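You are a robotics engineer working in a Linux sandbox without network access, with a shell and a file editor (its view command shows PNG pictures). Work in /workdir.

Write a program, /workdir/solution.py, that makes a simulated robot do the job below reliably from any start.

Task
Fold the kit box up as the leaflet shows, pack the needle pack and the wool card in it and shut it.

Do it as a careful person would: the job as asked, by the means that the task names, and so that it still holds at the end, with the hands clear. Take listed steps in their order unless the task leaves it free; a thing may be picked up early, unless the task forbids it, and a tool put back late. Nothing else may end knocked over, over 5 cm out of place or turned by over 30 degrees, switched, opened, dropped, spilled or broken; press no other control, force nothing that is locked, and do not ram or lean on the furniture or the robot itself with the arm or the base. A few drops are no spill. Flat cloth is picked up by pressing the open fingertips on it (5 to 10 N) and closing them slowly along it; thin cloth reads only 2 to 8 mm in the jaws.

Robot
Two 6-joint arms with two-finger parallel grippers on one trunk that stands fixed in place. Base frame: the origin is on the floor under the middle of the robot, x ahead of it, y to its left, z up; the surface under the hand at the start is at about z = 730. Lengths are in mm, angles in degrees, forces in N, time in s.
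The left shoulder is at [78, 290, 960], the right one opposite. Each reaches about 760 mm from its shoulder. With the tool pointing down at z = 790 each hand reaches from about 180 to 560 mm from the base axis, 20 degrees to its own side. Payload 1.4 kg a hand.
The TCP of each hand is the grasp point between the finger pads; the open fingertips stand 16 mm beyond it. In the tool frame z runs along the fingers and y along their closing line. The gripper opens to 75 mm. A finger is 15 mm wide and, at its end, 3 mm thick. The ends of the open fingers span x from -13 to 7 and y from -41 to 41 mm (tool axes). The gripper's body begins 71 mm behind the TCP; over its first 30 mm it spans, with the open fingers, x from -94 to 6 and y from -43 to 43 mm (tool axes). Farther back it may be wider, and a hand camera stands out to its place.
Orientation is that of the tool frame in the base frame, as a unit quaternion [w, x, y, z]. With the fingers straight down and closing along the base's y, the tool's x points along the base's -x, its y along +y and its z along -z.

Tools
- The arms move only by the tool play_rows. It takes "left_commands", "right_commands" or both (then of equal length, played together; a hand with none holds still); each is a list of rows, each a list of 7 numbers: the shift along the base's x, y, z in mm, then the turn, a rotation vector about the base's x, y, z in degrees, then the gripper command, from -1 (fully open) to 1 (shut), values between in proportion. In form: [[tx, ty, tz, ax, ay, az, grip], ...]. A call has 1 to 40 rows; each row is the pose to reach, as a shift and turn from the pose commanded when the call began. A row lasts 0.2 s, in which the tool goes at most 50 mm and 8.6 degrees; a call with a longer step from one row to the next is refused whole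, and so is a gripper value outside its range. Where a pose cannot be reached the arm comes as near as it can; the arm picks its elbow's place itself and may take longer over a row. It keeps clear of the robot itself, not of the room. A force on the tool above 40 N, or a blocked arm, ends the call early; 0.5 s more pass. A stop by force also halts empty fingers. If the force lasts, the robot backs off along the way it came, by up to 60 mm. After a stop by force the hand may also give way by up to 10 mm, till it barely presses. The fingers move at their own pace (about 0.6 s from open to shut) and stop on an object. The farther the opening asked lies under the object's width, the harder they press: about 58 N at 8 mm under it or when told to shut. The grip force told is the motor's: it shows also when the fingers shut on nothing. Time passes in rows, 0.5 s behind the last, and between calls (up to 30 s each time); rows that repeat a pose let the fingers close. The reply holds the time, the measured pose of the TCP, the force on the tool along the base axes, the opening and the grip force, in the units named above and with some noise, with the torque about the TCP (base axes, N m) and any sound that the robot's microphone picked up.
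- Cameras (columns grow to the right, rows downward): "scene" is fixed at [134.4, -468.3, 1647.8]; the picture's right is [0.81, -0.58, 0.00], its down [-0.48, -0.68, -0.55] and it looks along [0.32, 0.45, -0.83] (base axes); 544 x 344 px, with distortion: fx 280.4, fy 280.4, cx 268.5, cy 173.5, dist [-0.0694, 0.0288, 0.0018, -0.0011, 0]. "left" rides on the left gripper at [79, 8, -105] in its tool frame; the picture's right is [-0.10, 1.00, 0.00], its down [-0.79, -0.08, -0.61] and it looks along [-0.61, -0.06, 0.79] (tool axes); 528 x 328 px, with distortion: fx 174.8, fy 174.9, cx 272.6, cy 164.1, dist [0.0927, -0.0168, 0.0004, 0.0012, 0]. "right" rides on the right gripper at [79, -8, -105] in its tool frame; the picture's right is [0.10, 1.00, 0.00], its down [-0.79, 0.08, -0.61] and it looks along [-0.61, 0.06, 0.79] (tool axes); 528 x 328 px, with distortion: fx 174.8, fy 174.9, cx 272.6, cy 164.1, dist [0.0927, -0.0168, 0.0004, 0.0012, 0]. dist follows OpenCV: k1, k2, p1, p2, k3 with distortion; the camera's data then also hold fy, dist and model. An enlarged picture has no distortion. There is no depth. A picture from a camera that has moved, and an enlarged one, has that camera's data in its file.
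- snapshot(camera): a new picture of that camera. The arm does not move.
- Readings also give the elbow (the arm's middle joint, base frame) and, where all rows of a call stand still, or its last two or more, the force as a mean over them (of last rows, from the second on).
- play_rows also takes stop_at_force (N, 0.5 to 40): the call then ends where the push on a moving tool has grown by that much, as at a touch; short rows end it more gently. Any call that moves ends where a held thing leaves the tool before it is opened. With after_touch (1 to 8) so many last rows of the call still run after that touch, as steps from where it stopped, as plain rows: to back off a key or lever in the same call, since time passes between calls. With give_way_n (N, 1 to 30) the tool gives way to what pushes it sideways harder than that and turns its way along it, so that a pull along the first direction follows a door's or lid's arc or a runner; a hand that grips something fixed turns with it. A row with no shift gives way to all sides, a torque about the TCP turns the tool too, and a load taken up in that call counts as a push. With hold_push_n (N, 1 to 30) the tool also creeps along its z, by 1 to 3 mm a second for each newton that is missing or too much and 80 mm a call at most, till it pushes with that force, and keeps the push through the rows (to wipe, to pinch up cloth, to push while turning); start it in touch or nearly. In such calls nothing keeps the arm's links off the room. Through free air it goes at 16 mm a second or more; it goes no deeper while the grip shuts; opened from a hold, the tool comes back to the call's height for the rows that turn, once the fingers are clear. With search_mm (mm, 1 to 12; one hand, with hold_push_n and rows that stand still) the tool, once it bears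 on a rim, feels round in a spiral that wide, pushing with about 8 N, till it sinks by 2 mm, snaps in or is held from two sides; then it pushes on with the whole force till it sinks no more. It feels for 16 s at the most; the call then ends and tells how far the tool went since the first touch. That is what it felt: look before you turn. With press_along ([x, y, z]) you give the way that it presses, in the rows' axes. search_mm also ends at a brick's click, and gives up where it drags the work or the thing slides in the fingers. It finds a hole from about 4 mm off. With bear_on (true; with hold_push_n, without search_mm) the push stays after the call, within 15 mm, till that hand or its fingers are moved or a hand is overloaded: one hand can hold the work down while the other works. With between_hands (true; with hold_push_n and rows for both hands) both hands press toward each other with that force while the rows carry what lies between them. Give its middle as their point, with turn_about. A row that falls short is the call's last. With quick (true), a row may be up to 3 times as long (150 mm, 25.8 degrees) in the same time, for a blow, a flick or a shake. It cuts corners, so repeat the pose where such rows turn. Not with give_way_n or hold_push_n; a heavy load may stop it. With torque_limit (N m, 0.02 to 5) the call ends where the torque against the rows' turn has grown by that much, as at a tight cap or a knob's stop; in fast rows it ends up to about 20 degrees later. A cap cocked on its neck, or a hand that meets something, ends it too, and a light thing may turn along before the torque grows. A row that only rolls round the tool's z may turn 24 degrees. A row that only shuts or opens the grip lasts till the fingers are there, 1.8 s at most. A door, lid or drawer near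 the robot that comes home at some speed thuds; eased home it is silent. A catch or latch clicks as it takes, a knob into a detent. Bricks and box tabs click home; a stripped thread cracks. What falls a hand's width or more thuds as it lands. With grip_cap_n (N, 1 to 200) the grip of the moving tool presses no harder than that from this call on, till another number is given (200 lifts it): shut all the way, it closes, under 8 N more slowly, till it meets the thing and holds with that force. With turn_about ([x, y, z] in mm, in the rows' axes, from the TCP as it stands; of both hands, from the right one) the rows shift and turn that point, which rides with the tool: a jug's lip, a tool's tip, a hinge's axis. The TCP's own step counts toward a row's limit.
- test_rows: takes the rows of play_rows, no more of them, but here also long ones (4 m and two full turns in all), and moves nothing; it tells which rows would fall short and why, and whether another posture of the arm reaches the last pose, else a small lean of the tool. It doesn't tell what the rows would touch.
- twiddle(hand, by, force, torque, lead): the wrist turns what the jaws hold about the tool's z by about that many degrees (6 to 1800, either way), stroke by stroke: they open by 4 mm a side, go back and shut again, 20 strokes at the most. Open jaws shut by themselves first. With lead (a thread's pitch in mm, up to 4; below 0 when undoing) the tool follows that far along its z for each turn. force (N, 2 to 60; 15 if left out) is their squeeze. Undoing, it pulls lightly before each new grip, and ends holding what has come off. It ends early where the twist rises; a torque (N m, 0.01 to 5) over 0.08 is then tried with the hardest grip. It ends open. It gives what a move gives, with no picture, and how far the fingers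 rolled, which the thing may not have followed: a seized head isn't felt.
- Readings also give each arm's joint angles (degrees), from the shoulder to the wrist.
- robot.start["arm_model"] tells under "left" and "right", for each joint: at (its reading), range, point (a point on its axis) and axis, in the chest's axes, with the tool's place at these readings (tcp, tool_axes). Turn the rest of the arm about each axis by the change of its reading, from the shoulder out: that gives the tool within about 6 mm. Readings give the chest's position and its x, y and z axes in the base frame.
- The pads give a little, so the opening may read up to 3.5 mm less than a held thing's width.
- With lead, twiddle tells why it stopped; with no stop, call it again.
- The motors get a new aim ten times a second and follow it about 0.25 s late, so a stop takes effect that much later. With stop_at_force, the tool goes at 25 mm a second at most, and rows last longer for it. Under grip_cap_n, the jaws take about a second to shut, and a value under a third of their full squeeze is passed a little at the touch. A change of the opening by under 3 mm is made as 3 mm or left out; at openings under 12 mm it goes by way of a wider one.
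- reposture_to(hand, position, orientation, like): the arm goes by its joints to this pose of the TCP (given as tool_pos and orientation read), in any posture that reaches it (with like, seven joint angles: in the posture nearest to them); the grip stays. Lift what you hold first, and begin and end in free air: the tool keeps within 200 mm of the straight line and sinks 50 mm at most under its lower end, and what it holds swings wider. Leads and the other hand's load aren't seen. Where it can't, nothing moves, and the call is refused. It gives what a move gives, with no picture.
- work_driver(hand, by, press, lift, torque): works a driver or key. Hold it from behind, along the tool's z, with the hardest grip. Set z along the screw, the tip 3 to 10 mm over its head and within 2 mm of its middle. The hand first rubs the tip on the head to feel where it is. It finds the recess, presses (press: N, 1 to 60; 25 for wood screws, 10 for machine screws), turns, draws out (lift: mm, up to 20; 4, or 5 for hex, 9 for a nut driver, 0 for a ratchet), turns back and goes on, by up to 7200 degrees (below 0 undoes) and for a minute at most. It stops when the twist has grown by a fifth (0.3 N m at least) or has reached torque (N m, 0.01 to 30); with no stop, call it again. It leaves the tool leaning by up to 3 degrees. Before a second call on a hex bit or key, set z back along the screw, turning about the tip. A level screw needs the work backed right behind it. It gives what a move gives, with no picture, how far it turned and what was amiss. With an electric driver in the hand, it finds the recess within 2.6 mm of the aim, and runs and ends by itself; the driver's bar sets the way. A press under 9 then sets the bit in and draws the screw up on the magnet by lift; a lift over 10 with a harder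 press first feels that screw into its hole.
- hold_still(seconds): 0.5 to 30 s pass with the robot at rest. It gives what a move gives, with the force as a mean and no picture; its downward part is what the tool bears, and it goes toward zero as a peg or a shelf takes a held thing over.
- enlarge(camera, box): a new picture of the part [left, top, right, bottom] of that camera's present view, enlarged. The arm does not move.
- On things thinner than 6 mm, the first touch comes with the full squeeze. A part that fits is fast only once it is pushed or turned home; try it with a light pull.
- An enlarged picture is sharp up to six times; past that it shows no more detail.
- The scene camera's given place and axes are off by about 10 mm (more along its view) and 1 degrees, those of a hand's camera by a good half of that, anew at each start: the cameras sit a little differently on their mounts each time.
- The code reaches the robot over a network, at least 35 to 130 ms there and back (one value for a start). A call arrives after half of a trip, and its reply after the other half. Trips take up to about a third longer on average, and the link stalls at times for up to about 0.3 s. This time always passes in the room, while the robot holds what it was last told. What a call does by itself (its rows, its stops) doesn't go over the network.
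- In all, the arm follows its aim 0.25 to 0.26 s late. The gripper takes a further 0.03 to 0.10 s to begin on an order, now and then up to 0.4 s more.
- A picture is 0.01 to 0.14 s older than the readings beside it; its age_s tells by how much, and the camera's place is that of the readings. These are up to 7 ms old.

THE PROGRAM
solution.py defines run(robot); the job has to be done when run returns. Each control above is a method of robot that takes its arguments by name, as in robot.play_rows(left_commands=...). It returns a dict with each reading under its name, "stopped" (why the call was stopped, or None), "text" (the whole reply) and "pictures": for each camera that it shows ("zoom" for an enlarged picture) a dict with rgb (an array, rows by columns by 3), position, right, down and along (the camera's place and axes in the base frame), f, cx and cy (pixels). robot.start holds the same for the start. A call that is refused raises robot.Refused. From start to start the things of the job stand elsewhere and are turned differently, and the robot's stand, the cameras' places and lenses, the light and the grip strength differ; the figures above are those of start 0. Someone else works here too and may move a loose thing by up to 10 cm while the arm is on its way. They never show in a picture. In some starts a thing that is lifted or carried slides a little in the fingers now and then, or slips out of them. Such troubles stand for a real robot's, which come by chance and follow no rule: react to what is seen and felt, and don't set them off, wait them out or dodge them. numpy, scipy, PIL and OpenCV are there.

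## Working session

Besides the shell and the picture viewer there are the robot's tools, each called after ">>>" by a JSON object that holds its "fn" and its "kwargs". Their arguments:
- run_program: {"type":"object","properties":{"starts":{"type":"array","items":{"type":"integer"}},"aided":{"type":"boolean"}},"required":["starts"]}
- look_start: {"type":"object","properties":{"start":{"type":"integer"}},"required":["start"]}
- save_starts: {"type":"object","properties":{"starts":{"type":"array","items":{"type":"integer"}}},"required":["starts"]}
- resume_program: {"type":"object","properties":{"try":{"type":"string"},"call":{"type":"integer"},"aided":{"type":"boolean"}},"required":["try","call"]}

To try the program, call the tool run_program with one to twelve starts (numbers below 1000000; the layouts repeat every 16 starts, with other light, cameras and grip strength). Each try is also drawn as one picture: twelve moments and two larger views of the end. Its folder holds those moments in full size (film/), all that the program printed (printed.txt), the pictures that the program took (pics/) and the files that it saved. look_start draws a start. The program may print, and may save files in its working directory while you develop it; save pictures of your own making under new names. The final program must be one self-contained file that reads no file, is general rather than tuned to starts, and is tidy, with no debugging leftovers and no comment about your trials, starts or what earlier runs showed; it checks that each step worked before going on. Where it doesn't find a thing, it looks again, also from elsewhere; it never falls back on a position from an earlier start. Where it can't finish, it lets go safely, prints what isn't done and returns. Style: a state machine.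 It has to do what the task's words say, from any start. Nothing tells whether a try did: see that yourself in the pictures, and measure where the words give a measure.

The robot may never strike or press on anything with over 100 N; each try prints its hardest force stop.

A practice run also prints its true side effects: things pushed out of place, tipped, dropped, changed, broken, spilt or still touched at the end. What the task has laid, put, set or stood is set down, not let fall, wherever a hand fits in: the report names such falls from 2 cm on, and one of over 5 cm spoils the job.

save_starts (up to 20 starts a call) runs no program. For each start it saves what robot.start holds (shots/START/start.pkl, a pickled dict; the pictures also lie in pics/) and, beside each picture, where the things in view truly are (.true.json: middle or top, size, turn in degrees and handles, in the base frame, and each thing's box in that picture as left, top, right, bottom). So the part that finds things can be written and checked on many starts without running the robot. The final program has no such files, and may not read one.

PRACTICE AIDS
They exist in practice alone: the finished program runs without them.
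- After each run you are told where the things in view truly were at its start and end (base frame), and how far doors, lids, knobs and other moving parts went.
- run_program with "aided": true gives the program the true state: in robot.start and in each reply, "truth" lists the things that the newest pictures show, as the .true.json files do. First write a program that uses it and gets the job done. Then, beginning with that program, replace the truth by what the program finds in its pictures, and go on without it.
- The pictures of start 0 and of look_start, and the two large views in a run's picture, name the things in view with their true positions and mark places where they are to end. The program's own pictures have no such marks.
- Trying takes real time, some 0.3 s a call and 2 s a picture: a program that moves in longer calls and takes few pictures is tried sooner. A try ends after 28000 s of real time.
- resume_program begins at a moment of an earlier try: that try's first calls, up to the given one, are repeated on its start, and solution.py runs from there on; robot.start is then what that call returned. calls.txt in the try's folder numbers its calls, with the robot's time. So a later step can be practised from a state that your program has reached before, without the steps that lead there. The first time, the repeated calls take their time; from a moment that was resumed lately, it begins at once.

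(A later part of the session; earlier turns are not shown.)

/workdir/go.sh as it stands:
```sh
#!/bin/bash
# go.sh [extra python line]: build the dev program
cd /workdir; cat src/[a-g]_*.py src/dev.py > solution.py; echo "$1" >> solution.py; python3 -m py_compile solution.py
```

```bash
cd /workdir; cat src/a_geom.py src/c_box.py src/dev.py; ls runs | tail -14
```

```text
"""Fold the kit box, pack the needle pack and the wool card in it, and shut it.

The hand cameras are first calibrated on the flat blank. From then on a hinged model of the box is laid into their
pictures after every fold, and a state machine picks the next step from the measured crease angles. The joints are
soft, so forces are exerted by commanding the arm beyond its aim by what the joints give.
"""
import copy
import re
from collections import Counter, namedtuple
from functools import cached_property
from itertools import product

import cv2
import numpy as np
from scipy.linalg import block_diag
from scipy.ndimage import map_coordinates
from scipy.optimize import least_squares
from scipy.spatial.distance import cdist
from scipy.spatial.transform import Rotation

X, Y, Z = np.eye(3)
TABLE = 730.0
HANDS = ("left", "right")


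class Trouble(Exception):
    """A step cannot be done or has not worked."""


# ---------------------------------------------------------------- geometry

def vec(*values):
    return np.array(values, float)


def unit(v):
    return np.asarray(v, float) / np.linalg.norm(v)


def turn(rotvec):
    """Rotation matrix of a rotation vector in degrees."""
    x, y, z = np.radians(rotvec)
    angle = np.sqrt(x * x + y * y + z * z)
    if angle < 1e-12:
        return np.eye(3)
    k = np.array([[0, -z, y], [z, 0, -x], [-y, x, 0]]) / angle
    return np.eye(3) + np.sin(angle) * k + (1 - np.cos(angle)) * k @ k


def rotvec(R):
    return np.degrees(Rotation.from_matrix(R).as_rotvec())


def tool_axes(along, camera_side):
    """Tool orientation with the fingers along one direction and the camera's side toward another."""
    z = unit(along)
    x = unit(camera_side - z * (camera_side @ z))
    return np.column_stack([x, np.cross(z, x), z])


def cosd(angle):
    return np.cos(np.radians(angle))


def sind(angle):
    return np.sin(np.radians(angle))


def asind(value):
    return np.degrees(np.arcsin(np.clip(value, -1, 1)))


def heading(angle):
    return vec(np.cos(np.radians(angle)), np.sin(np.radians(angle)), 0)


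def bearing(v):
    return np.degrees(np.arctan2(v[1], v[0]))


def wrapped(angle):
    return (angle + 180) % 360 - 180


# ---------------------------------------------------------------- arm kinematics

JOINT_RANGE = vec([-148, 173], [-88, 118], [2, 175], [-88, 88], [2, 178], [-118, 118])
UPPER_ARM, FOREARM, FOREARM_BEND, WRIST_LINK = 264.0, 252.24, 13.76, 73.5
WRIST_IN_TOOL = vec(-44, 0, -166.5)
STIFFNESS = vec(70, 68, 68, 9.6, 9.6, 9.6)          # N m per radian
FRICTION_LAG = vec(0.15, 0.65, 0.55, 0.4, 0.38, 0.35)  # degrees
BASE_PLAY = 0.13                                   # degrees, in the first joint


def other(hand):
    return HANDS[1 - HANDS.index(hand)]


def nearer_hand(place):
    return "left" if place[1] > 0 else "right"


def arm_foot(hand):
    return vec(60, 300 if hand == "left" else -300, 960)


def joint_room(q):
    return min(np.min(q - JOINT_RANGE[:, 0]), np.min(JOINT_RANGE[:, 1] - q))


def forward(hand, q):
    """Tool pose and the points shoulder, elbow, first and second wrist joint."""
    sign = -1 if hand == "left" else 1
    out = heading(sign * q[0])

    def link(angle):
        return out * np.sin(np.radians(angle)) + Z * np.cos(np.radians(angle))

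    pitch = q[1] + q[2] + q[3]
    shoulder = arm_foot(hand) + 20 * out
    elbow = shoulder + UPPER_ARM * link(q[1])
    wrist = elbow + FOREARM * link(q[1] + q[2] - FOREARM_BEND)
    centre = wrist + WRIST_LINK * link(pitch)
    axis = link(pitch - 90)
    R = np.column_stack([-axis, vec(-out[1], out[0], 0), link(pitch)])
    R = turn(axis * sign * (90 - q[4])) @ R @ turn(Z * sign * q[5])
    return centre - R @ WRIST_IN_TOOL, R, (shoulder, elbow, wrist, centre)


def inverse(hand, p, R):
    """Joint angles for a tool pose, and the room left to the nearest limit (degrees or mm)."""
    sign = -1 if hand == "left" else 1
    centre = p + R @ WRIST_IN_TOOL - arm_foot(hand)
    swing = bearing(centre)
    out = heading(swing)

    def link(angle):
        return out * np.sin(np.radians(angle)) + Z * np.cos(np.radians(angle))

    z = R[:, 2]
    pitch = np.degrees(np.arctan2(z @ out, z[2])) % 360
    wrist = centre - WRIST_LINK * link(pitch) - 20 * out
    reach = np.linalg.norm(wrist)
    bend = np.arccos(np.clip((reach ** 2 - UPPER_ARM ** 2 - FOREARM ** 2) / (2 * UPPER_ARM * FOREARM), -1, 1))
    q2 = np.degrees(np.arctan2(wrist @ out, wrist[2])
                    - np.arctan2(FOREARM * np.sin(bend), UPPER_ARM + FOREARM * np.cos(bend)))
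    q3 = np.degrees(bend) + FOREARM_BEND
    axis = link(pitch - 90)
    side = np.degrees(np.arctan2(np.cross(link(pitch), z) @ axis, link(pitch) @ z))
    roll = (turn(axis * side) @ np.column_stack([-axis, vec(-out[1], out[0], 0), link(pitch)])).T @ R
    q = vec(sign * swing, q2, q3, pitch - q2 - q3, 90 - sign * side,
            sign * np.degrees(np.arctan2(roll[1, 0], roll[0, 0])))
    return q, min(joint_room(q), UPPER_ARM + FOREARM - reach)


def give(hand, q, point, force):
    """How far the joints give (degrees) when a point of the tool exerts a force."""
    sign = -1 if hand == "left" else 1
    p, R, (shoulder, elbow, wrist, centre) = forward(hand, q)
    level = heading(sign * q[0] + 90)
    axes = vec(sign * Z, level, level, level, sign * np.cross(level, unit(centre - wrist)), sign * R[:, 2])
    levers = p + R @ point - vec(arm_foot(hand), shoulder, elbow, wrist, centre, centre)
    return np.degrees((axes * np.cross(levers, force)).sum(1) / 1000 / STIFFNESS)


HAND_CAMERA = vec(79, 0, -105)
FINGER_BALLS = vec((0, 2, 10, 7), (-10, 4, -12, 16), (-14, 10, -48, 22), (-50, 10, -48, 22), (-72, 3, -60, 24))
PALM_BALLS = vec((-18, 25, -86, 30), (-18, -25, -86, 30), (-70, 25, -86, 32), (-70, -25, -86, 32),
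                 (-44, 0, -125, 38), (*HAND_CAMERA, 25), (40, 0, -100, 12))


def cover(p, R, points, width):
    """Balls (x, y, z, radius) that cover a hand and, with the last five, its wrist and forearm."""
    finger = FINGER_BALLS + (0, width / 2, 0, 0)
    balls = np.vstack([finger, finger * (1, -1, 1, 1), PALM_BALLS])
    balls[:, :3] = p + balls[:, :3] @ R.T
    _, elbow, wrist, centre = points
    forearm = [(*(wrist + (elbow - wrist) * t), 50) for t in (0.3, 0.6, 1)]
    return np.vstack([balls, (*centre, 70), (*wrist, 68), *forearm])


def bulk(hand, aim):
    return cover(aim.tcp, aim.R, forward(hand, inverse(hand, aim.tcp, aim.R)[0])[2], aim.width)


def gap(one, two):
    return np.min(cdist(one[:, :3], two[:, :3]) - one[:, 3:] - two[:, 3])


def trunk_gap(hand, balls):
    """How far an arm keeps from the trunk's beam and from its own shoulder."""
    beam = np.hypot(np.maximum(balls[:, 0] - 165, 0), np.maximum(abs(balls[:, 2] - 815) - 27, 0))
    return min(np.min(beam - np.minimum(balls[:, 3], 48)), gap(balls[:-5], vec((*(arm_foot(hand) - 15 * Z), 68))))


def read_pose(reply, hand):
    w, x, y, z = reply[hand + "_orientation"]
    return vec(*reply[hand + "_tool_pos"]), Rotation.from_quat([x, y, z, w]).as_matrix()


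# ---------------------------------------------------------------- the box

CARD = 3.0


def mirrored(outline):
    return [(-u, v) for u, v in outline[::-1]]


_SIDE = [(86.5, -73.4), (137.5, -73.4), (137.5, 73.4), (86.5, 73.4)]
_FRONT_EAR = [(89.8, -132.3), (126, -132.3), (135.7, -113), (135.7, -73.4), (89.8, -73.4)]
_BACK_EAR = [(90, 73.4), (136, 73.4), (136, 111.3), (125.7, 131), (90, 131)]
_WING = [(82, 133.5), (83.3, 133.5), (91.3, 135.4), (99.5, 141), (107.6, 150.4), (116.6, 163.8), (125.3, 180.3),
         (125.6, 246.6), (82, 263.4)]
_INNER = [(30, -182), (32, -184.9), (63.5, -184.9), (65, -182), (80.5, -182), (83.8, -134.5)]

# name: parent, a point on the crease, the way out from the crease, outline; all on the flat blank,
# with u across it and v toward the lid
PANELS = {
    "floor": (None, (0, 76.5), (0, 1), [(-86.5, -76.5), (86.5, -76.5), (86.5, 76.5), (-86.5, 76.5)]),
    "left side": ("floor", (-86.5, 0), (-1, 0), mirrored(_SIDE)),
    "right side": ("floor", (86.5, 0), (1, 0), _SIDE),
    "left front ear": ("left side", (-113, -73.4), (0, -1), mirrored(_FRONT_EAR)),
    "right front ear": ("right side", (113, -73.4), (0, -1), _FRONT_EAR),
    "left back ear": ("left side", (-113, 73.4), (0, 1), mirrored(_BACK_EAR)),
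    "right back ear": ("right side", (113, 73.4), (0, 1), _BACK_EAR),
    "front wall": ("floor", (0, -76.5), (0, -1), [(-88.2, -127.5), (88.2, -127.5), (88.2, -76.5), (-88.2, -76.5)]),
    "wall top": ("front wall", (0, -127.5), (0, -1),
                 [(-84.2, -134.5), (84.2, -134.5), (84.2, -127.5), (-84.2, -127.5)]),
    "inner wall": ("wall top", (0, -134.5), (0, -1), _INNER + mirrored(_INNER)),
    "back wall": ("floor", (0, 76.5), (0, 1), [(-86.5, 76.5), (86.5, 76.5), (86.5, 127.5), (-86.5, 127.5)]),
    "lid": ("back wall", (0, 127.5), (0, 1), [(-83.3, 127.5), (83.3, 127.5), (83.3, 270.5), (-83.3, 270.5)]),
    "left lid wing": ("lid", (-82, 213), (-1, 0), mirrored(_WING)),
    "right lid wing": ("lid", (82, 213), (1, 0), _WING),
    "lid flap": ("lid", (0, 270.5), (0, 1), [(-77.4, 270.5), (77.4, 270.5), (66, 312.5), (-66, 312.5)]),
}
CREASES = list(PANELS)[1:]
FRONT = ["front wall", "wall top", "inner wall"]
LOCKED = {"front wall": 90, "wall top": 84, "inner wall": 96}
TRAY = {**LOCKED, "left side": 89, "right side": 89, "left front ear": 90, "right front ear": 90}
SHUT = {"back wall": 88, "lid": 93, "lid flap": 86}
GAPING = {"back wall": 45, "lid": 40, "lid flap": 74}


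def _rim():
    """Points round every panel: panel number, place, and the outward normal, on the flat blank."""
    rows = []
    for index, (_, _, _, outline) in enumerate(PANELS.values()):
        corners = vec(*outline)
        sense = np.sign(cv2.contourArea(corners.astype("f4"), True))
        for a, b in zip(corners, np.roll(corners, -1, 0)):
            count, (du, dv) = int(np.linalg.norm(b - a) / 5) + 1, unit(b - a) * sense
            rows += [(index, *(a + (b - a) * i / count), 0, dv * (i > 0), -du * (i > 0), 0) for i in range(count)]
    rows = vec(*rows)
    return rows[:, 0].astype(int), rows[:, 1:4], rows[:, 4:]


def _faces():
    """Points across every panel: panel number and place on the flat blank."""
    rows = vec(*[(index, u, v, 0) for index, (_, _, _, outline) in enumerate(PANELS.values())
                 for u in range(-132, 133, 12) for v in range(-180, 313, 12)
                 if cv2.pointPolygonTest(np.float32(outline), (u, v), False) > 0])
    return rows[:, 0].astype(int), rows[:, 1:]


RIM_PANEL, RIM, RIM_NORMAL = _rim()
FACE_PANEL, FACE = _faces()


def springback(peak):
    """The angle at which a crease comes to rest after it was bent to a peak."""
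    return max(0.0, 0.62 * (peak - 12))


class Crease:
    """A crease in space: a point on it, the way its flap would lie unfolded, and its parent's inner normal."""

    def __init__(self, point, out, up, length, angle):
        self.point, self.out, self.up, self.length, self.angle = point, out, up, length, angle

    def radial(self, angle):
        return self.out * cosd(angle) + self.up * sind(angle)

    def normal(self, angle):
        return self.up * cosd(angle) - self.out * sind(angle)

    def at(self, angle, radius):
        return self.point + radius * self.radial(angle)

    def face(self, angle, radius):
        """A point on the outer face of the flap."""
        return self.at(angle, radius) - CARD / 2 * self.normal(angle)


class Box:
    """Where the blank lies and how far each crease is folded.

    Among the angles, "tipped" runs from 0, with the floor on the table, to 1, with the back wall and the lid on it.
    """

    def __init__(self, x, y, yaw, angles=None):
        self.x, self.y, self.yaw = x, y, yaw
        self.angles = dict(angles or dict.fromkeys([*CREASES, "tipped"], 0.0))

    def but(self, angles):
        return Box(self.x, self.y, self.yaw, {**self.angles, **angles})

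    @property
    def back(self):
        return heading(self.yaw + 90)

    @property
    def away(self):
        return heading(self.yaw) * np.sign(cosd(self.yaw))

    def pair(self, part):
        """The names of the two panels of a kind, the one farther from the robot first."""
        return [f"{side} {part}" for side in (("right", "left") if cosd(self.yaw) > 0 else ("left", "right"))]

    def toward(self, goal, share):
        return Box(self.x + (goal.x - self.x) * share, self.y + (goal.y - self.y) * share,
                   self.yaw + wrapped(goal.yaw - self.yaw) * share,
                   {name: angle + (goal.angles[name] - angle) * share for name, angle in self.angles.items()})

    def place(self, away, back, up=0.0):
        """A point counted from the floor's middle: away from the robot, toward the lid, and up from the table."""
        return vec(self.x, self.y, TABLE + up) + away * self.away + back * self.back

    @cached_property
    def frames(self):
        """For each panel the turn and shift that take flat blank points (u, v, 0) into the base frame."""
        frames = {None: (turn(Z * self.yaw), vec(self.x, self.y, TABLE + CARD / 2))}
        angles = {**self.angles, "floor": -self.angles["tipped"] * self.angles["back wall"]}
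        for name, (parent, point, (du, dv), _) in PANELS.items():
            R, t = frames[parent]
            fold, pivot = turn(vec(dv, -du, 0) * angles[name]), vec(*point, 0)
            frames[name] = R @ fold, t + R @ (pivot - fold @ pivot)
        return {name: frames[name] for name in PANELS}

    def placed(self, panels, points):
        R, t = (np.array(part)[panels] for part in zip(*self.frames.values()))
        return np.einsum("nij,nj->ni", R, points) + t

    @cached_property
    def rim(self):
        """The rim points in space, their outward normals, and the normals of their panels."""
        points = self.placed(RIM_PANEL, RIM)
        return points, self.placed(RIM_PANEL, RIM + RIM_NORMAL) - points, self.placed(RIM_PANEL, RIM + Z) - points

    @cached_property
    def cloud(self):
        """Points all over the card."""
        return np.vstack([self.rim[0], self.placed(FACE_PANEL, FACE)])

    @cached_property
    def airspace(self):
        """The points that a hand must pass over: a box that lies on its lid may rock back at a touch."""
        return np.vstack([self.cloud, self.but({"tipped": 0}).cloud]) if self.angles["tipped"] else self.cloud

    @cached_property
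    def standing(self):
        """The points of the card that stand above the table."""
        return self.cloud[self.cloud[:, 2] > TABLE + 12]

    def middle(self, name):
        return self.rim[0][RIM_PANEL == list(PANELS).index(name)].mean(0)

    def crease(self, name, shift=(0, 0, 0)):
        parent, point, out, outline = PANELS[name]
        R, t = self.frames[parent]
        length = 47.5 if name == "inner wall" else max((vec(*corner) - point) @ out for corner in outline)
        return Crease(t + R @ vec(*point, 0) + shift, R @ vec(*out, 0), R[:, 2], length, self.angles[name])

    def flap(self, name, shift=(0, 0, 0)):
        """A level crease, with its flap's angle counted from the table."""
        crease, out = self.crease(name, shift), turn(Z * self.yaw) @ vec(*PANELS[name][2], 0)
        radial = crease.radial(crease.angle)
        slope = (np.degrees(np.arctan2(radial[2], radial @ out)) + 30) % 360 - 30
        return Crease(crease.point, out, Z, crease.length, slope)


# ================================================================ DEV ONLY
import pickle,os,glob,time as _time,traceback,sys as _sys
from PIL import Image
np.set_printoptions(precision=1,suppress=True,linewidth=220)
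MOCK=os.getcwd().startswith('/tmp/mk')
_LOG=open('log.txt','w');_V=open('calls_log.txt','w')
def log(*a): print(*a,file=_LOG,flush=True);print(*a,file=_V,flush=True)
def vlog(*a): print(*a,file=_V,flush=True)
def things(r):
    t=r.get('truth') or [];t=t['things'] if isinstance(t,dict) else t
    return {x['name']:x for x in t}
def ab(n): return ''.join(w[0] for w in n.split())
TRUTH={}
def tstr(names=None):
    k=TRUTH.get('kit box')
    if not k: return ''
    return f"{[int(x) for x in k['centre'][:2]]} {k.get('yaw')} t{k.get('tilt')} "+' '.join(ab(n[8:])+'='+str(round(x['now'])) for n,x in sorted(TRUTH.items()) if 'now' in x and abs(x['now'])>2.5 and (names is None or n[8:] in names))
_take=Body.take
def take(s,r):
    s.calls=getattr(s,'calls',0)+1;s.now=r.get('time_s');s.last=r
    TRUTH.update(things(r))
    odd=[l for l in r['text'].split('\n') if l and not l.startswith(('time_s','left_','right_','chest ','left joints allow','right joints allow','taken','stops so far','stopped','picture'))]
    out=_take(s,r)
    st=[f for f in traceback.extract_stack() if f.name not in('take','play','move','move_both','<listcomp>','w','grip','wait','work')];where='/'.join(f.name for f in st[-2:])+':'+str(st[-1].lineno)
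    if (odd or r.get('stopped')) : (vlog if 'left the tool' in str(r.get('stopped')) else log)('  NOTE',where,(r.get('stopped') or '')[11:(160 if 'limit' in str(r.get('stopped')) else 70)],*[o[:110] for o in odd])
    if s.box and not MOCK:
        B=turn(Z*s.box.yaw);h=[h for h in HANDS if np.linalg.norm(s.arms[h].place()[:2]-(s.box.x,s.box.y))<380 and s.arms[h].place()[2]<920]
        vlog(f'   #{s.calls}',where,*[f"{x[0]}{(s.arms[x].place(s.arms[x].aim.point)-s.box.place(0,0))@B} m{s.arms[x].miss()[0]@B} w{s.arms[x].width:.1f} g{r[x+'_gripper_force']:.0f} F{np.linalg.norm(r[x+'_force']):.0f} L{np.linalg.norm(getattr(s.arms[x],'goal',s.arms[x].command)[0]-s.arms[x].reading[0]):.0f}" for x in h],'|',tstr(STATES[s.state or 'shut'][2]+['back wall' if s.state=='lid_creases' else 'wall top']))
    return out
Body.take=take
_picture=Mover.picture
class Spy:
    def __init__(s,r): s.r=r
    def __getattr__(s,n): return getattr(s.r,n)
    def snapshot(s,**k):
        s.shot=s.r.snapshot(**k);TRUTH.update(things(s.shot));return s.shot
def picture(s,hand,*a):
    v=_picture(s,hand,*a);s.calls+=1
    if not MOCK: pickle.dump({'pic':s.robot.shot['pictures'][hand],'truth':dict(TRUTH),'hand':hand,'box':s.box and (s.box.x,s.box.y,s.box.yaw,s.box.angles),'other':s.balls(other(hand)),'edge':s.table_edge,'arms':{h:dict(vars(a),aim=None) for h,a in s.arms.items()}},open(f'p{s.calls:04d}.pkl','wb'))
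    return v
Mover.picture=picture
def wrap(cls,name,after):
    f=getattr(cls,name)
    def w(s,*a,**k):
        c=getattr(s,'calls',0);r=f(s,*a,**k);after(s,r,c,*a,**k);return r
    setattr(cls,name,w)
wrap(Arm,'order',lambda s,r,c,a:setattr(s,'goal',r))
def after_look(s,r,c,hand,folded=(),touched=(),guesses=()):
    b=s.box;k=TRUTH.get('kit box');T=lambda n:TRUTH.get('kit box '+n,{}).get('now',np.nan)
    e=f"err{vec(b.x-k['centre'][0],b.y-k['centre'][1],wrapped(b.yaw-k['yaw']))}" if k and not MOCK else ''
    log(f'  see {hand[0]} ({b.x:.0f},{b.y:.0f},{b.yaw:.0f})',e,*[f"{ab(n)}={b.angles[n]:.0f}"+(f"/{T(n):.0f}" if e else '') for n in(*folded,*touched)],f'q{FIT.share:.2f}/{FIT.count}/{len(FIT.views)}',*(['TIP',k and k['tilt']] if b.angles['tipped'] or k and k['tilt']>3 else []))
wrap(Mover,'look',after_look)
def keep_fit(s,*a,**k):
    global FIT
    if not('FIT' in globals() and FIT.views is s.views and FIT.n==len(s.views) and FIT.share>s.share): FIT=s;s.n=len(s.views)
wrap(Fit,'refine',keep_fit)
wrap(Folder,'plan_stroke',lambda s,r,c,name,*a:log(f"  stroke {ab(name)} {r[0][0]} cam{(r[1].side@(s.box.back+s.box.away)):+.0f} tilt{r[1].tilt} roll{r[1].roll:.0f} d{r[1].foot:.0f} peak{r[1].peak:.0f} N{min(-s.arms[r[0]].bearable(x)[2] for x in r[1].way):.0f} room{s.arms[r[0]].room(r[1].way):.0f}"))
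wrap(Folder,'slide',lambda s,r,c,g:log(f'  slide to ({g.x:.0f},{g.y:.0f},{g.yaw:.0f})'))
for _n in('sweep_side','fold_ear','pull_front','bend_wall_top','lock_front','raise_lid','lead','shut_lid'): wrap(Folder,_n,lambda s,r,c,*a,_n=_n:log(' ',_n,f'#{c}-{s.calls}'))
if MOCK: wrap(Folder,'press_wall_top',lambda s,*a:setattr(s,'clicks',2))
def after_locate(s,r,c,name,hints):
    t=TRUTH.get(name);log('  found',name,r.place[:2],round(r.heading),t and vec(*(r.place[:2]-t['centre'][:2]),(r.heading-t['yaw']+90)%180-90),f'calls {s.calls-c}')
wrap(Job,'locate',after_locate)
wrap(View,'shift_of',lambda s,r,c,name,p:log('  shift_of',name,round(r,1)))
wrap(Job,'plan_shove',lambda s,r,c,name,l:log('  shove',name,r and (r[0],r[2])))
wrap(Job,'plan_transfer',lambda s,r,c,name,p:log('  transfer',name,r and (r[0],r[1].R[:,2]*10)))
wrap(Job,'draw_near',lambda s,r,c,name,p:log('  draw_near',name,f'#{c}-{s.calls}'))
wrap(Job,'lies_inside',lambda s,r,c,name:log('  inside',name,r,TRUTH.get(name)and(TRUTH[name]['centre'],TRUTH[name]['yaw'],TRUTH[name]['tilt'])))
_solve=Calibration.solve
def solve(s):
    m=_solve(s)
    if len(s.apexes)==2: log('  calib',len(m),m,*[s.arms[h].errors[15:] for h in HANDS])
    return m
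Calibration.solve=solve
wrap(Job,'calibrate',lambda s,r,c:log('  edge',s.table_edge,'far',round(s.far_limit),r,vec(s.box.x,s.box.y,s.box.yaw),tstr()))
def plain(o):
    if isinstance(o,(Aim,Arm,Box,View)): return ('OBJ',type(o).__name__,{k:plain(v) for k,v in vars(o).items() if k not in('frames','rim','cloud','standing','airspace','rgb','light','tint','things','table','card')})
    if isinstance(o,Patch): return ('PATCH',tuple(o))
    if type(o) is dict: return {k:plain(v) for k,v in o.items()}
    return o
def unplain(o):
    if type(o) is tuple and len(o) and isinstance(o[0],str):
        if o[0]=='PATCH': return Patch(*o[1])
        x=globals()[o[1]].__new__(globals()[o[1]]);vars(x).update(unplain(o[2]));return x
    if type(o) is dict: return {k:unplain(v) for k,v in o.items()}
    return o
class Stop(BaseException): pass
STOP_AT=None;MAXV={};CHANGE=lambda s:None
def state_hook(name):
    f=getattr(Job,name)
    def w(s):
        if s.visits[name]==1: log(f'== {name} #{getattr(s,"calls",0)} t={getattr(s,"now",0)} real={_time.time()-T0:.0f}',tstr())
        if name not in('find_blank','calibrate','find_things','make_room') and not MOCK:
            pickle.dump((plain({k:v for k,v in vars(s).items() if k not in('robot','calibration','survey','last')}),dict(TRUTH)),open(f'st_{s.now:.1f}.pkl','wb'));vlog('STATE',name,s.calls,s.now)
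        if name==STOP_AT or s.visits[name]>MAXV.get(name,99): raise Stop
        try: return f(s)
        except Exception as e:
            log('  TROUBLE',repr(e),[f'{x.name}:{x.lineno}' for x in traceback.extract_tb(e.__traceback__)][1:]);raise
    setattr(Job,name,w)
for _n in STATES: state_hook(_n)
T0=_time.time()
def run(robot):
    global JOB
    JOB=job=Job(Spy(robot));TRUTH.update(things(robot.start));t=robot.start['time_s']
    if t>0:
        for f in sorted([f for f in glob.glob('/workdir/runs/*/st_*.pkl') if abs(float(f.split('st_')[-1][:-4])-t)<1.5],key=lambda f:(round(abs(float(f.split('st_')[-1][:-4])-t),1),f)):
            d,T=pickle.load(open(f,'rb'));d=unplain(d)
            if max(np.linalg.norm(d['arms'][h].reading[0]-robot.start[h+'_tool_pos']) for h in HANDS)<2: break
        else: raise RuntimeError(f'no state for {t}')
        vars(job).update(d);job.box.angles.setdefault('tipped',0.);TRUTH.update(T);job.visits.clear();log('resumed',f)
        for h in HANDS: job.framing[h].arm=job.arms[h];vars(job.arms[h]).setdefault('unsure',False)
        try: CHANGE(job)
        except SystemExit: return
    try: job.run()
    except Stop: pass
    log('END',job.state,f'#{job.calls} t={job.now} real={_time.time()-T0:.0f}',tstr(),*[(TRUTH[n]['centre'],TRUTH[n]['yaw']) for n in THINGS if n in TRUTH and not MOCK])
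_mm=View.mismatch
def mm(s,b,c):
    r=_mm(s,b,c)
    if JOB.state=='inspect' and _sys._getframe(1).f_code.co_name=='inspect': log('  mismatch',r)
    return r
View.mismatch=mm
if MOCK:
    _sl=Folder.shut_lid;_miss=Arm.miss
    def sl(s,h):
        Arm.miss=lambda a:(np.zeros(3),np.zeros(3))
        try: _sl(s,h)
        finally: Arm.miss=_miss
    Folder.shut_lid=sl
106_start114
107_start120
108_start124
108_start125
108_start126
108_start127
108_start128
108_start129
108_start130
108_start131
108_start132
108_start133
108_start134
108_start135
```

```bash
cd /workdir; ls runs/108_start124 runs/108_start124/film; cat runs/108_start124/printed.txt; head -5 runs/108_start124/calls.txt; wc -l runs/108_start124/calls.txt; tail -130 runs/108_start124/calls.txt | cut -c1-160 | head -90; cat t46.py
```

```text
runs/108_start124:
calls.txt
film
film.png
pics
printed.txt
solution.py

runs/108_start124/film:
00_0s.png
01_55s.png
02_127s.png
03_207s.png
04_333s.png
05_524s.png
06_802s.png
07_992s.png
08_1228s.png
09_1514s.png
10_1966s.png
11_2330s.png
While folding the wings and the flap of the lid: the robot stopped a move.
While folding the wings and the flap of the lid: the robot stopped a move.
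While shutting the lid: the lid does not go in.
While shutting the lid: the left hand cannot reach a pose that it needs.
While shutting the lid: the left hand cannot reach a pose that it needs.
While shutting the lid: the left hand cannot reach a pose that it needs.
While shutting the lid: the left hand cannot reach a pose that it needs.
While shutting the lid: the left hand cannot reach a pose that it needs.
While shutting the lid: the left hand cannot reach a pose that it needs.
While shutting the lid: the left hand cannot reach a pose that it needs.
While shutting the lid: the left hand cannot reach a pose that it needs.
While shutting the lid: the left hand cannot reach a pose that it needs.
While shutting the lid: the left hand cannot reach a pose that it needs.
Not done: shutting the lid, tucking the wings and the flap of the lid in, pushing the box clear of the table's edge
1 2.2 s play_rows
2 2.2 s snapshot
3 5.7 s play_rows
4 5.8 s snapshot
5 10.4 s play_rows
1154 runs/108_start124/calls.txt
1025 2039.0 s play_rows
1026 2041.0 s play_rows
1027 2045.6 s play_rows
1028 2047.2 s play_rows
1029 2048.0 s play_rows
1030 2048.7 s play_rows
1031 2049.5 s play_rows
1032 2051.1 s play_rows
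1033 2052.1 s play_rows
1034 2053.2 s play_rows
1035 2056.1 s play_rows
1036 2056.2 s snapshot
1037 2061.2 s play_rows
1038 2063.6 s play_rows
1039 2068.2 s play_rows
1040 2068.3 s snapshot
1041 2076.4 s play_rows
1042 2077.3 s play_rows
1043 2078.5 s play_rows
1044 2085.3 s play_rows
1045 2086.3 s play_rows
1046 2087.3 s play_rows
1047 2089.1 s play_rows
1048 2089.8 s play_rows
1049 2090.6 s play_rows
1050 2091.4 s play_rows
1051 2092.2 s play_rows
1052 2093.2 s play_rows
1053 2093.9 s play_rows
1054 2095.6 s play_rows
1055 2096.6 s play_rows
1056 2098.7 s play_rows
1057 2100.5 s play_rows
1058 2101.8 s play_rows
1059 2102.7 s play_rows
1060 2107.8 s play_rows
1061 2109.0 s play_rows
1062 2110.0 s play_rows
1063 2114.2 s play_rows
1064 2119.0 s play_rows
1065 2119.9 s play_rows
1066 2120.0 s snapshot
1067 2123.6 s play_rows
1068 2123.7 s snapshot
1069 2129.7 s play_rows
1070 2131.5 s play_rows
1071 2132.7 s play_rows
1072 2135.2 s play_rows
1073 2136.8 s play_rows
1074 2138.0 s play_rows
1075 2139.0 s play_rows
1076 2143.7 s play_rows
1077 2147.7 s play_rows
1078 2152.5 s play_rows
1079 2154.9 s play_rows
1080 2154.9 s snapshot
1081 2157.7 s play_rows
1082 2157.8 s snapshot
1083 2162.8 s play_rows
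1084 2164.6 s play_rows
1085 2169.4 s play_rows
1086 2170.6 s play_rows
1087 2170.6 s snapshot
1088 2174.3 s play_rows
1089 2174.4 s snapshot
1090 2180.1 s play_rows
1091 2181.1 s play_rows
1092 2185.8 s play_rows
1093 2187.0 s play_rows
1094 2187.1 s snapshot
1095 2191.2 s play_rows
1096 2191.3 s snapshot
1097 2197.0 s play_rows
1098 2197.8 s play_rows
1099 2202.5 s play_rows
1100 2204.9 s play_rows
1101 2204.9 s snapshot
1102 2209.2 s play_rows
1103 2209.2 s snapshot
1104 2214.9 s play_rows
1105 2215.9 s play_rows
1106 2220.6 s play_rows
1107 2221.8 s play_rows
1108 2221.9 s snapshot
1109 2225.3 s play_rows
1110 2225.4 s snapshot
1111 2231.2 s play_rows
1112 2232.2 s play_rows
1113 2236.9 s play_rows
1114 2238.1 s play_rows
import sys,glob,re,numpy as np
np.set_printoptions(precision=0,suppress=True,linewidth=220)
rows=[]
for d in sorted(sum([glob.glob(f'runs/{r}_*') for r in sys.argv[1:]],[])):
    L=[l for l in open(d+'/calls_log.txt',errors='ignore') if re.search(r'#\d+ \S*(shut_lid/step|shut/shut_lid)',l)]
    seq=[]
    for l in L:
        m=re.findall(r'([lr])\[(.*?)\] m\[(.*?)\] w([\d.-]+) g(-?\d+)',l)
        if len(m)<2: continue
        v=[np.array([*map(float,x[1].split()),*map(float,x[2].split()),float(x[3]),float(x[4])]) for x in m]
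        v.sort(key=lambda a:-a[1])
        seq.append(('step' in l,v[0],v[1]))
    st=[s for s in seq if s[0]][:13]
    if not st: continue
    print(d[5:],'lid mz',np.array([s[1][5] for s in st]),'my',np.array([s[1][4] for s in st]))
    print('     guide mz',np.array([s[2][5] for s in st]),'my',np.array([s[2][4] for s in st]))
```

```bash
cd /workdir; cp solution.py final_run108.py; cp -r src src_v5; ./go.sh; tail -3 solution.py
```

```text
        finally: Arm.miss=_miss
    Folder.shut_lid=sl
```

View /workdir/runs/108_start124/film.png

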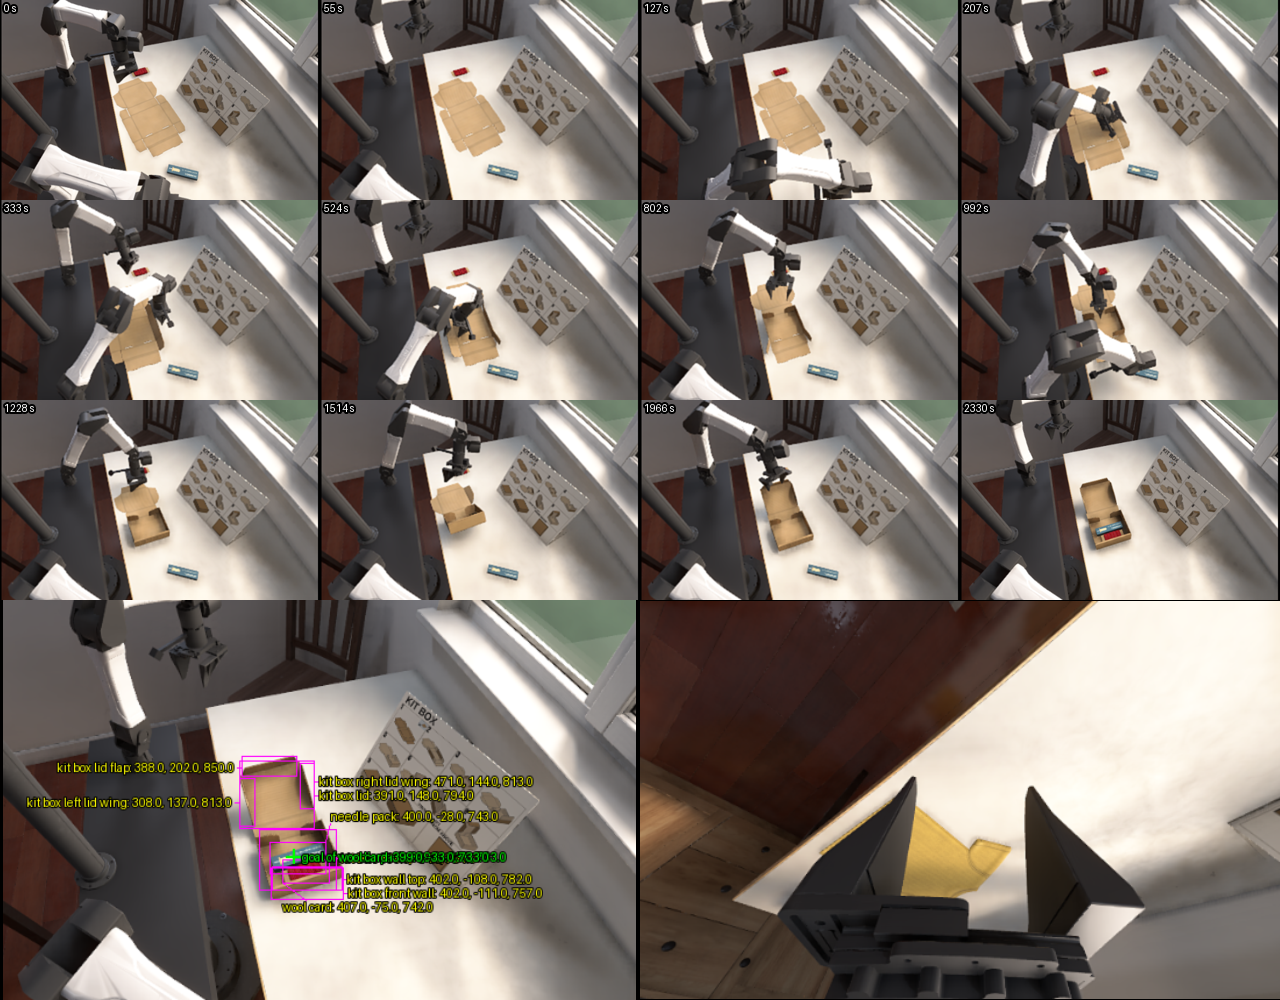

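>>> {"fn": "run_program", "kwargs": {"starts": [124,126,131], "aided": true}}

```text
start 124: the program ran to its end; ended at 2066 s after 1030 calls; force stops 1, the hardest at 40 N; side effects: none; picture: runs/109_start124/film.png
truly, at the start (base frame, mm): kit box middle [426.0, 23.0, 731.0], turned 11.0 degrees; needle pack middle [486.0, -282.0, 740.0], turned 149.0 degrees; kit box inside top [426.0, 24.0, 733.0], turned 11.0 degrees; wool card middle [454.0, 383.0, 739.0], turned 6.0 degrees; kit box left back ear middle [296.0, 101.0, 731.0], turned to 0.0 degrees (shut 90.0, open 0.0); kit box left lid wing middle [288.0, 202.0, 731.0], turned to 0.0 degrees (shut 90.0, open 0.0); kit box back wall middle [406.0, 123.0, 731.0], turned to -0.0 degrees (shut 90.0, open 0.0); kit box lid middle [388.0, 218.0, 731.0], turned to 0.0 degrees (shut 90.0, open 0.0); kit box left side middle [316.0, 1.0, 731.0], turned to -0.0 degrees (shut 90.0, open 0.0); kit box lid flap middle [370.0, 309.0, 731.0], turned to 0.0 degrees (shut 90.0, open 0.0); kit box right lid wing middle [487.0, 241.0, 731.0], turned to 0.0 degrees (shut 90.0, open 0.0); kit box right back ear middle [516.0, 144.0, 731.0], turned to 0.0 degrees (shut 90.0, open 0.0); kit box left front ear middle [335.0, -99.0, 731.0], turned to -0.0 degrees (shut 90.0, open 0.0); kit box right side middle [536.0, 44.0, 731.0], turned to -0.0 degrees (shut 90.0, open 0.0); kit box front wall middle [445.0, -78.0, 731.0], turned to -0.0 degrees (shut 90.0, open 0.0); kit box wall top middle [451.0, -106.0, 731.0], turned to -0.0 degrees (shut 90.0, open 0.0)
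truly, at the end (base frame, mm): kit box middle [400.0, -50.0, 731.0], turned 3.0 degrees; needle pack middle [397.0, -18.0, 743.0], turned -178.0 degrees; wool card middle [406.0, -72.0, 742.0], turned 3.0 degrees; kit box wall top middle [404.0, -123.0, 782.0], turned to 93.4 degrees (shut 90.0, open 0.0); kit box front wall middle [404.0, -126.0, 757.0], turned to 89.5 degrees (shut 90.0, open 0.0); kit box inner wall middle [403.0, -119.0, 757.0], turned to 85.8 degrees (shut 90.0, open 0.0); kit box lid flap middle [403.0, -115.0, 764.0], turned to 88.0 degrees (shut 90.0, open 0.0)
truly, parts that move: kit box left back ear turns from 90 (shut) to 0 (open) degrees: 0 at the start, -52.8 to 161.7 on the way, 89.9 at the end; kit box left lid wing turns from 90 (shut) to 0 (open) degrees: 0 at the start, 0 to 157 on the way, 89.3 at the end; kit box back wall turns from 90 (shut) to 0 (open) degrees: -0 at the start, -3.5 to 90.6 on the way, 87.5 at the end; kit box lid turns from 90 (shut) to 0 (open) degrees: 0 at the start, -1.3 to 94.6 on the way, 91.6 at the end; kit box left side turns from 90 (shut) to 0 (open) degrees: -0 at the start, -0 to 156.2 on the way, 89.9 at the end; kit box lid flap turns from 90 (shut) to 0 (open) degrees: 0 at the start, -11.7 to 141.2 on the way, 88 at the end; kit box right lid wing turns from 90 (shut) to 0 (open) degrees: 0 at the start, 0 to 153.5 on the way, 88.7 at the end; kit box right back ear turns from 90 (shut) to 0 (open) degrees: 0 at the start, -34.7 to 159.2 on the way, 89.8 at the end
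While folding the sides up: the robot stopped a move.
While folding the wings and the flap of the lid: the robot stopped a move.
The box is folded, packed and shut.

start 126: the program ran to its end; ended at 2481 s after 1273 calls; force stops 2, the hardest at 40 N; side effects: none; picture: runs/109_start126/film.png
truly, at the start (base frame, mm): kit box middle [452.0, -86.0, 731.0], turned -27.0 degrees; needle pack middle [579.0, -345.0, 740.0], turned -76.0 degrees; kit box inside top [453.0, -85.0, 733.0], turned -27.0 degrees; wool card middle [528.0, 324.0, 739.0], turned 37.0 degrees; kit box left front ear middle [306.0, -127.0, 731.0], turned to -0.0 degrees (shut 90.0, open 0.0); kit box wall top middle [393.0, -203.0, 731.0], turned to -0.0 degrees (shut 90.0, open 0.0); kit box front wall middle [406.0, -177.0, 731.0], turned to -0.0 degrees (shut 90.0, open 0.0); kit box inner wall middle [380.0, -229.0, 731.0], turned to -0.0 degrees (shut 90.0, open 0.0); kit box left side middle [352.0, -36.0, 731.0], turned to 0.0 degrees (shut 90.0, open 0.0); kit box right front ear middle [506.0, -228.0, 731.0], turned to -0.0 degrees (shut 90.0, open 0.0); kit box left back ear middle [398.0, 55.0, 731.0], turned to 0.0 degrees (shut 90.0, open 0.0); kit box back wall middle [498.0, 5.0, 731.0], turned to -0.0 degrees (shut 90.0, open 0.0); kit box right side middle [552.0, -137.0, 731.0], turned to 0.0 degrees (shut 90.0, open 0.0); kit box right back ear middle [598.0, -46.0, 731.0], turned to 0.0 degrees (shut 90.0, open 0.0); kit box left lid wing middle [453.0, 140.0, 731.0], turned to 0.0 degrees (shut 90.0, open 0.0); kit box lid middle [542.0, 92.0, 731.0], turned to 0.0 degrees (shut 90.0, open 0.0)
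truly, at the end (base frame, mm): kit box middle [411.0, -38.0, 731.0], turned 5.0 degrees; needle pack middle [408.0, 1.0, 743.0], turned 5.0 degrees; wool card middle [411.0, -53.0, 742.0], turned 6.0 degrees; kit box wall top middle [418.0, -111.0, 782.0], turned to 93.1 degrees (shut 90.0, open 0.0); kit box front wall middle [418.0, -114.0, 757.0], turned to 89.5 degrees (shut 90.0, open 0.0); kit box inner wall middle [417.0, -107.0, 757.0], turned to 86.1 degrees (shut 90.0, open 0.0)
truly, parts that move: kit box left front ear turns from 90 (shut) to 0 (open) degrees: -0 at the start, -50.5 to 157 on the way, 89.6 at the end; kit box wall top turns from 90 (shut) to 0 (open) degrees: -0 at the start, -1.6 to 97.4 on the way, 93.1 at the end; kit box front wall turns from 90 (shut) to 0 (open) degrees: -0 at the start, -0.7 to 90.5 on the way, 89.5 at the end; kit box inner wall turns from 90 (shut) to 0 (open) degrees: -0 at the start, -0 to 109.1 on the way, 86.1 at the end; kit box left side turns from 90 (shut) to 0 (open) degrees: 0 at the start, 0 to 155.6 on the way, 89.8 at the end; kit box right front ear turns from 90 (shut) to 0 (open) degrees: -0 at the start, -33.8 to 156.6 on the way, 89.6 at the end; kit box left back ear turns from 90 (shut) to 0 (open) degrees: 0 at the start, -50.8 to 160.6 on the way, 89.5 at the end; kit box back wall turns from 90 (shut) to 0 (open) degrees: -0 at the start, -1.4 to 90.6 on the way, 87.7 at the end
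While folding the sides up: the robot stopped a move.
While folding the sides up: the robot stopped a move.
While folding the sides up: the robot stopped a move.
While folding the wings and the flap of the lid: the robot stopped a move.
While folding the wings and the flap of the lid: the robot stopped a move.
The box is folded, packed and shut.

start 131: the program ran to its end; ended at 2610 s after 1322 calls; force stops 6, the hardest at 40 N; side effects: none; picture: runs/109_start131/film.png
truly, at the start (base frame, mm): kit box middle [504.0, -41.0, 731.0], turned 141.0 degrees; needle pack middle [508.0, -380.0, 740.0], turned -32.0 degrees; kit box inside top [503.0, -42.0, 733.0], turned 141.0 degrees; wool card middle [542.0, 315.0, 739.0], turned 175.0 degrees; kit box lid flap middle [322.0, -268.0, 731.0], turned to 0.0 degrees (shut 90.0, open 0.0); kit box left lid wing middle [457.0, -262.0, 731.0], turned to 0.0 degrees (shut 90.0, open 0.0); kit box lid middle [380.0, -196.0, 731.0], turned to 0.0 degrees (shut 90.0, open 0.0); kit box right lid wing middle [298.0, -135.0, 731.0], turned to 0.0 degrees (shut 90.0, open 0.0)
truly, at the end (base frame, mm): kit box inside top [404.0, 21.0, 733.0], turned 176.0 degrees; thread reel middle [627.0, -590.0, 751.0], turned -90.0 degrees
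truly, parts that move: kit box lid flap turns from 90 (shut) to 0 (open) degrees: 0 at the start, -10.3 to 154.6 on the way, 85.1 at the end; kit box left lid wing turns from 90 (shut) to 0 (open) degrees: 0 at the start, 0 to 151.6 on the way, 88 at the end; kit box lid turns from 90 (shut) to 0 (open) degrees: 0 at the start, -1.2 to 94.9 on the way, 94.6 at the end; kit box right lid wing turns from 90 (shut) to 0 (open) degrees: 0 at the start, 0 to 166 on the way, 96.7 at the end; kit box right side turns from 90 (shut) to 0 (open) degrees: -0 at the start, -0 to 154.5 on the way, 89.7 at the end; kit box right front ear turns from 90 (shut) to 0 (open) degrees: -0 at the start, -47.2 to 156.1 on the way, 89.6 at the end; kit box right back ear turns from 90 (shut) to 0 (open) degrees: 0 at the start, -47.5 to 161.8 on the way, 89.5 at the end; kit box front wall turns from 90 (shut) to 0 (open) degrees: -0 at the start, -2.2 to 90.5 on the way, 89.4 at the end
While folding the sides up: the robot stopped a move.
While folding the sides up: the robot stopped a move.
While folding the sides up: the robot stopped a move.
While folding the sides up: the robot stopped a move.
While folding the sides up: the robot stopped a move.
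While folding the wings and the flap of the lid: the robot stopped a move.
The box is folded, packed and shut.
```

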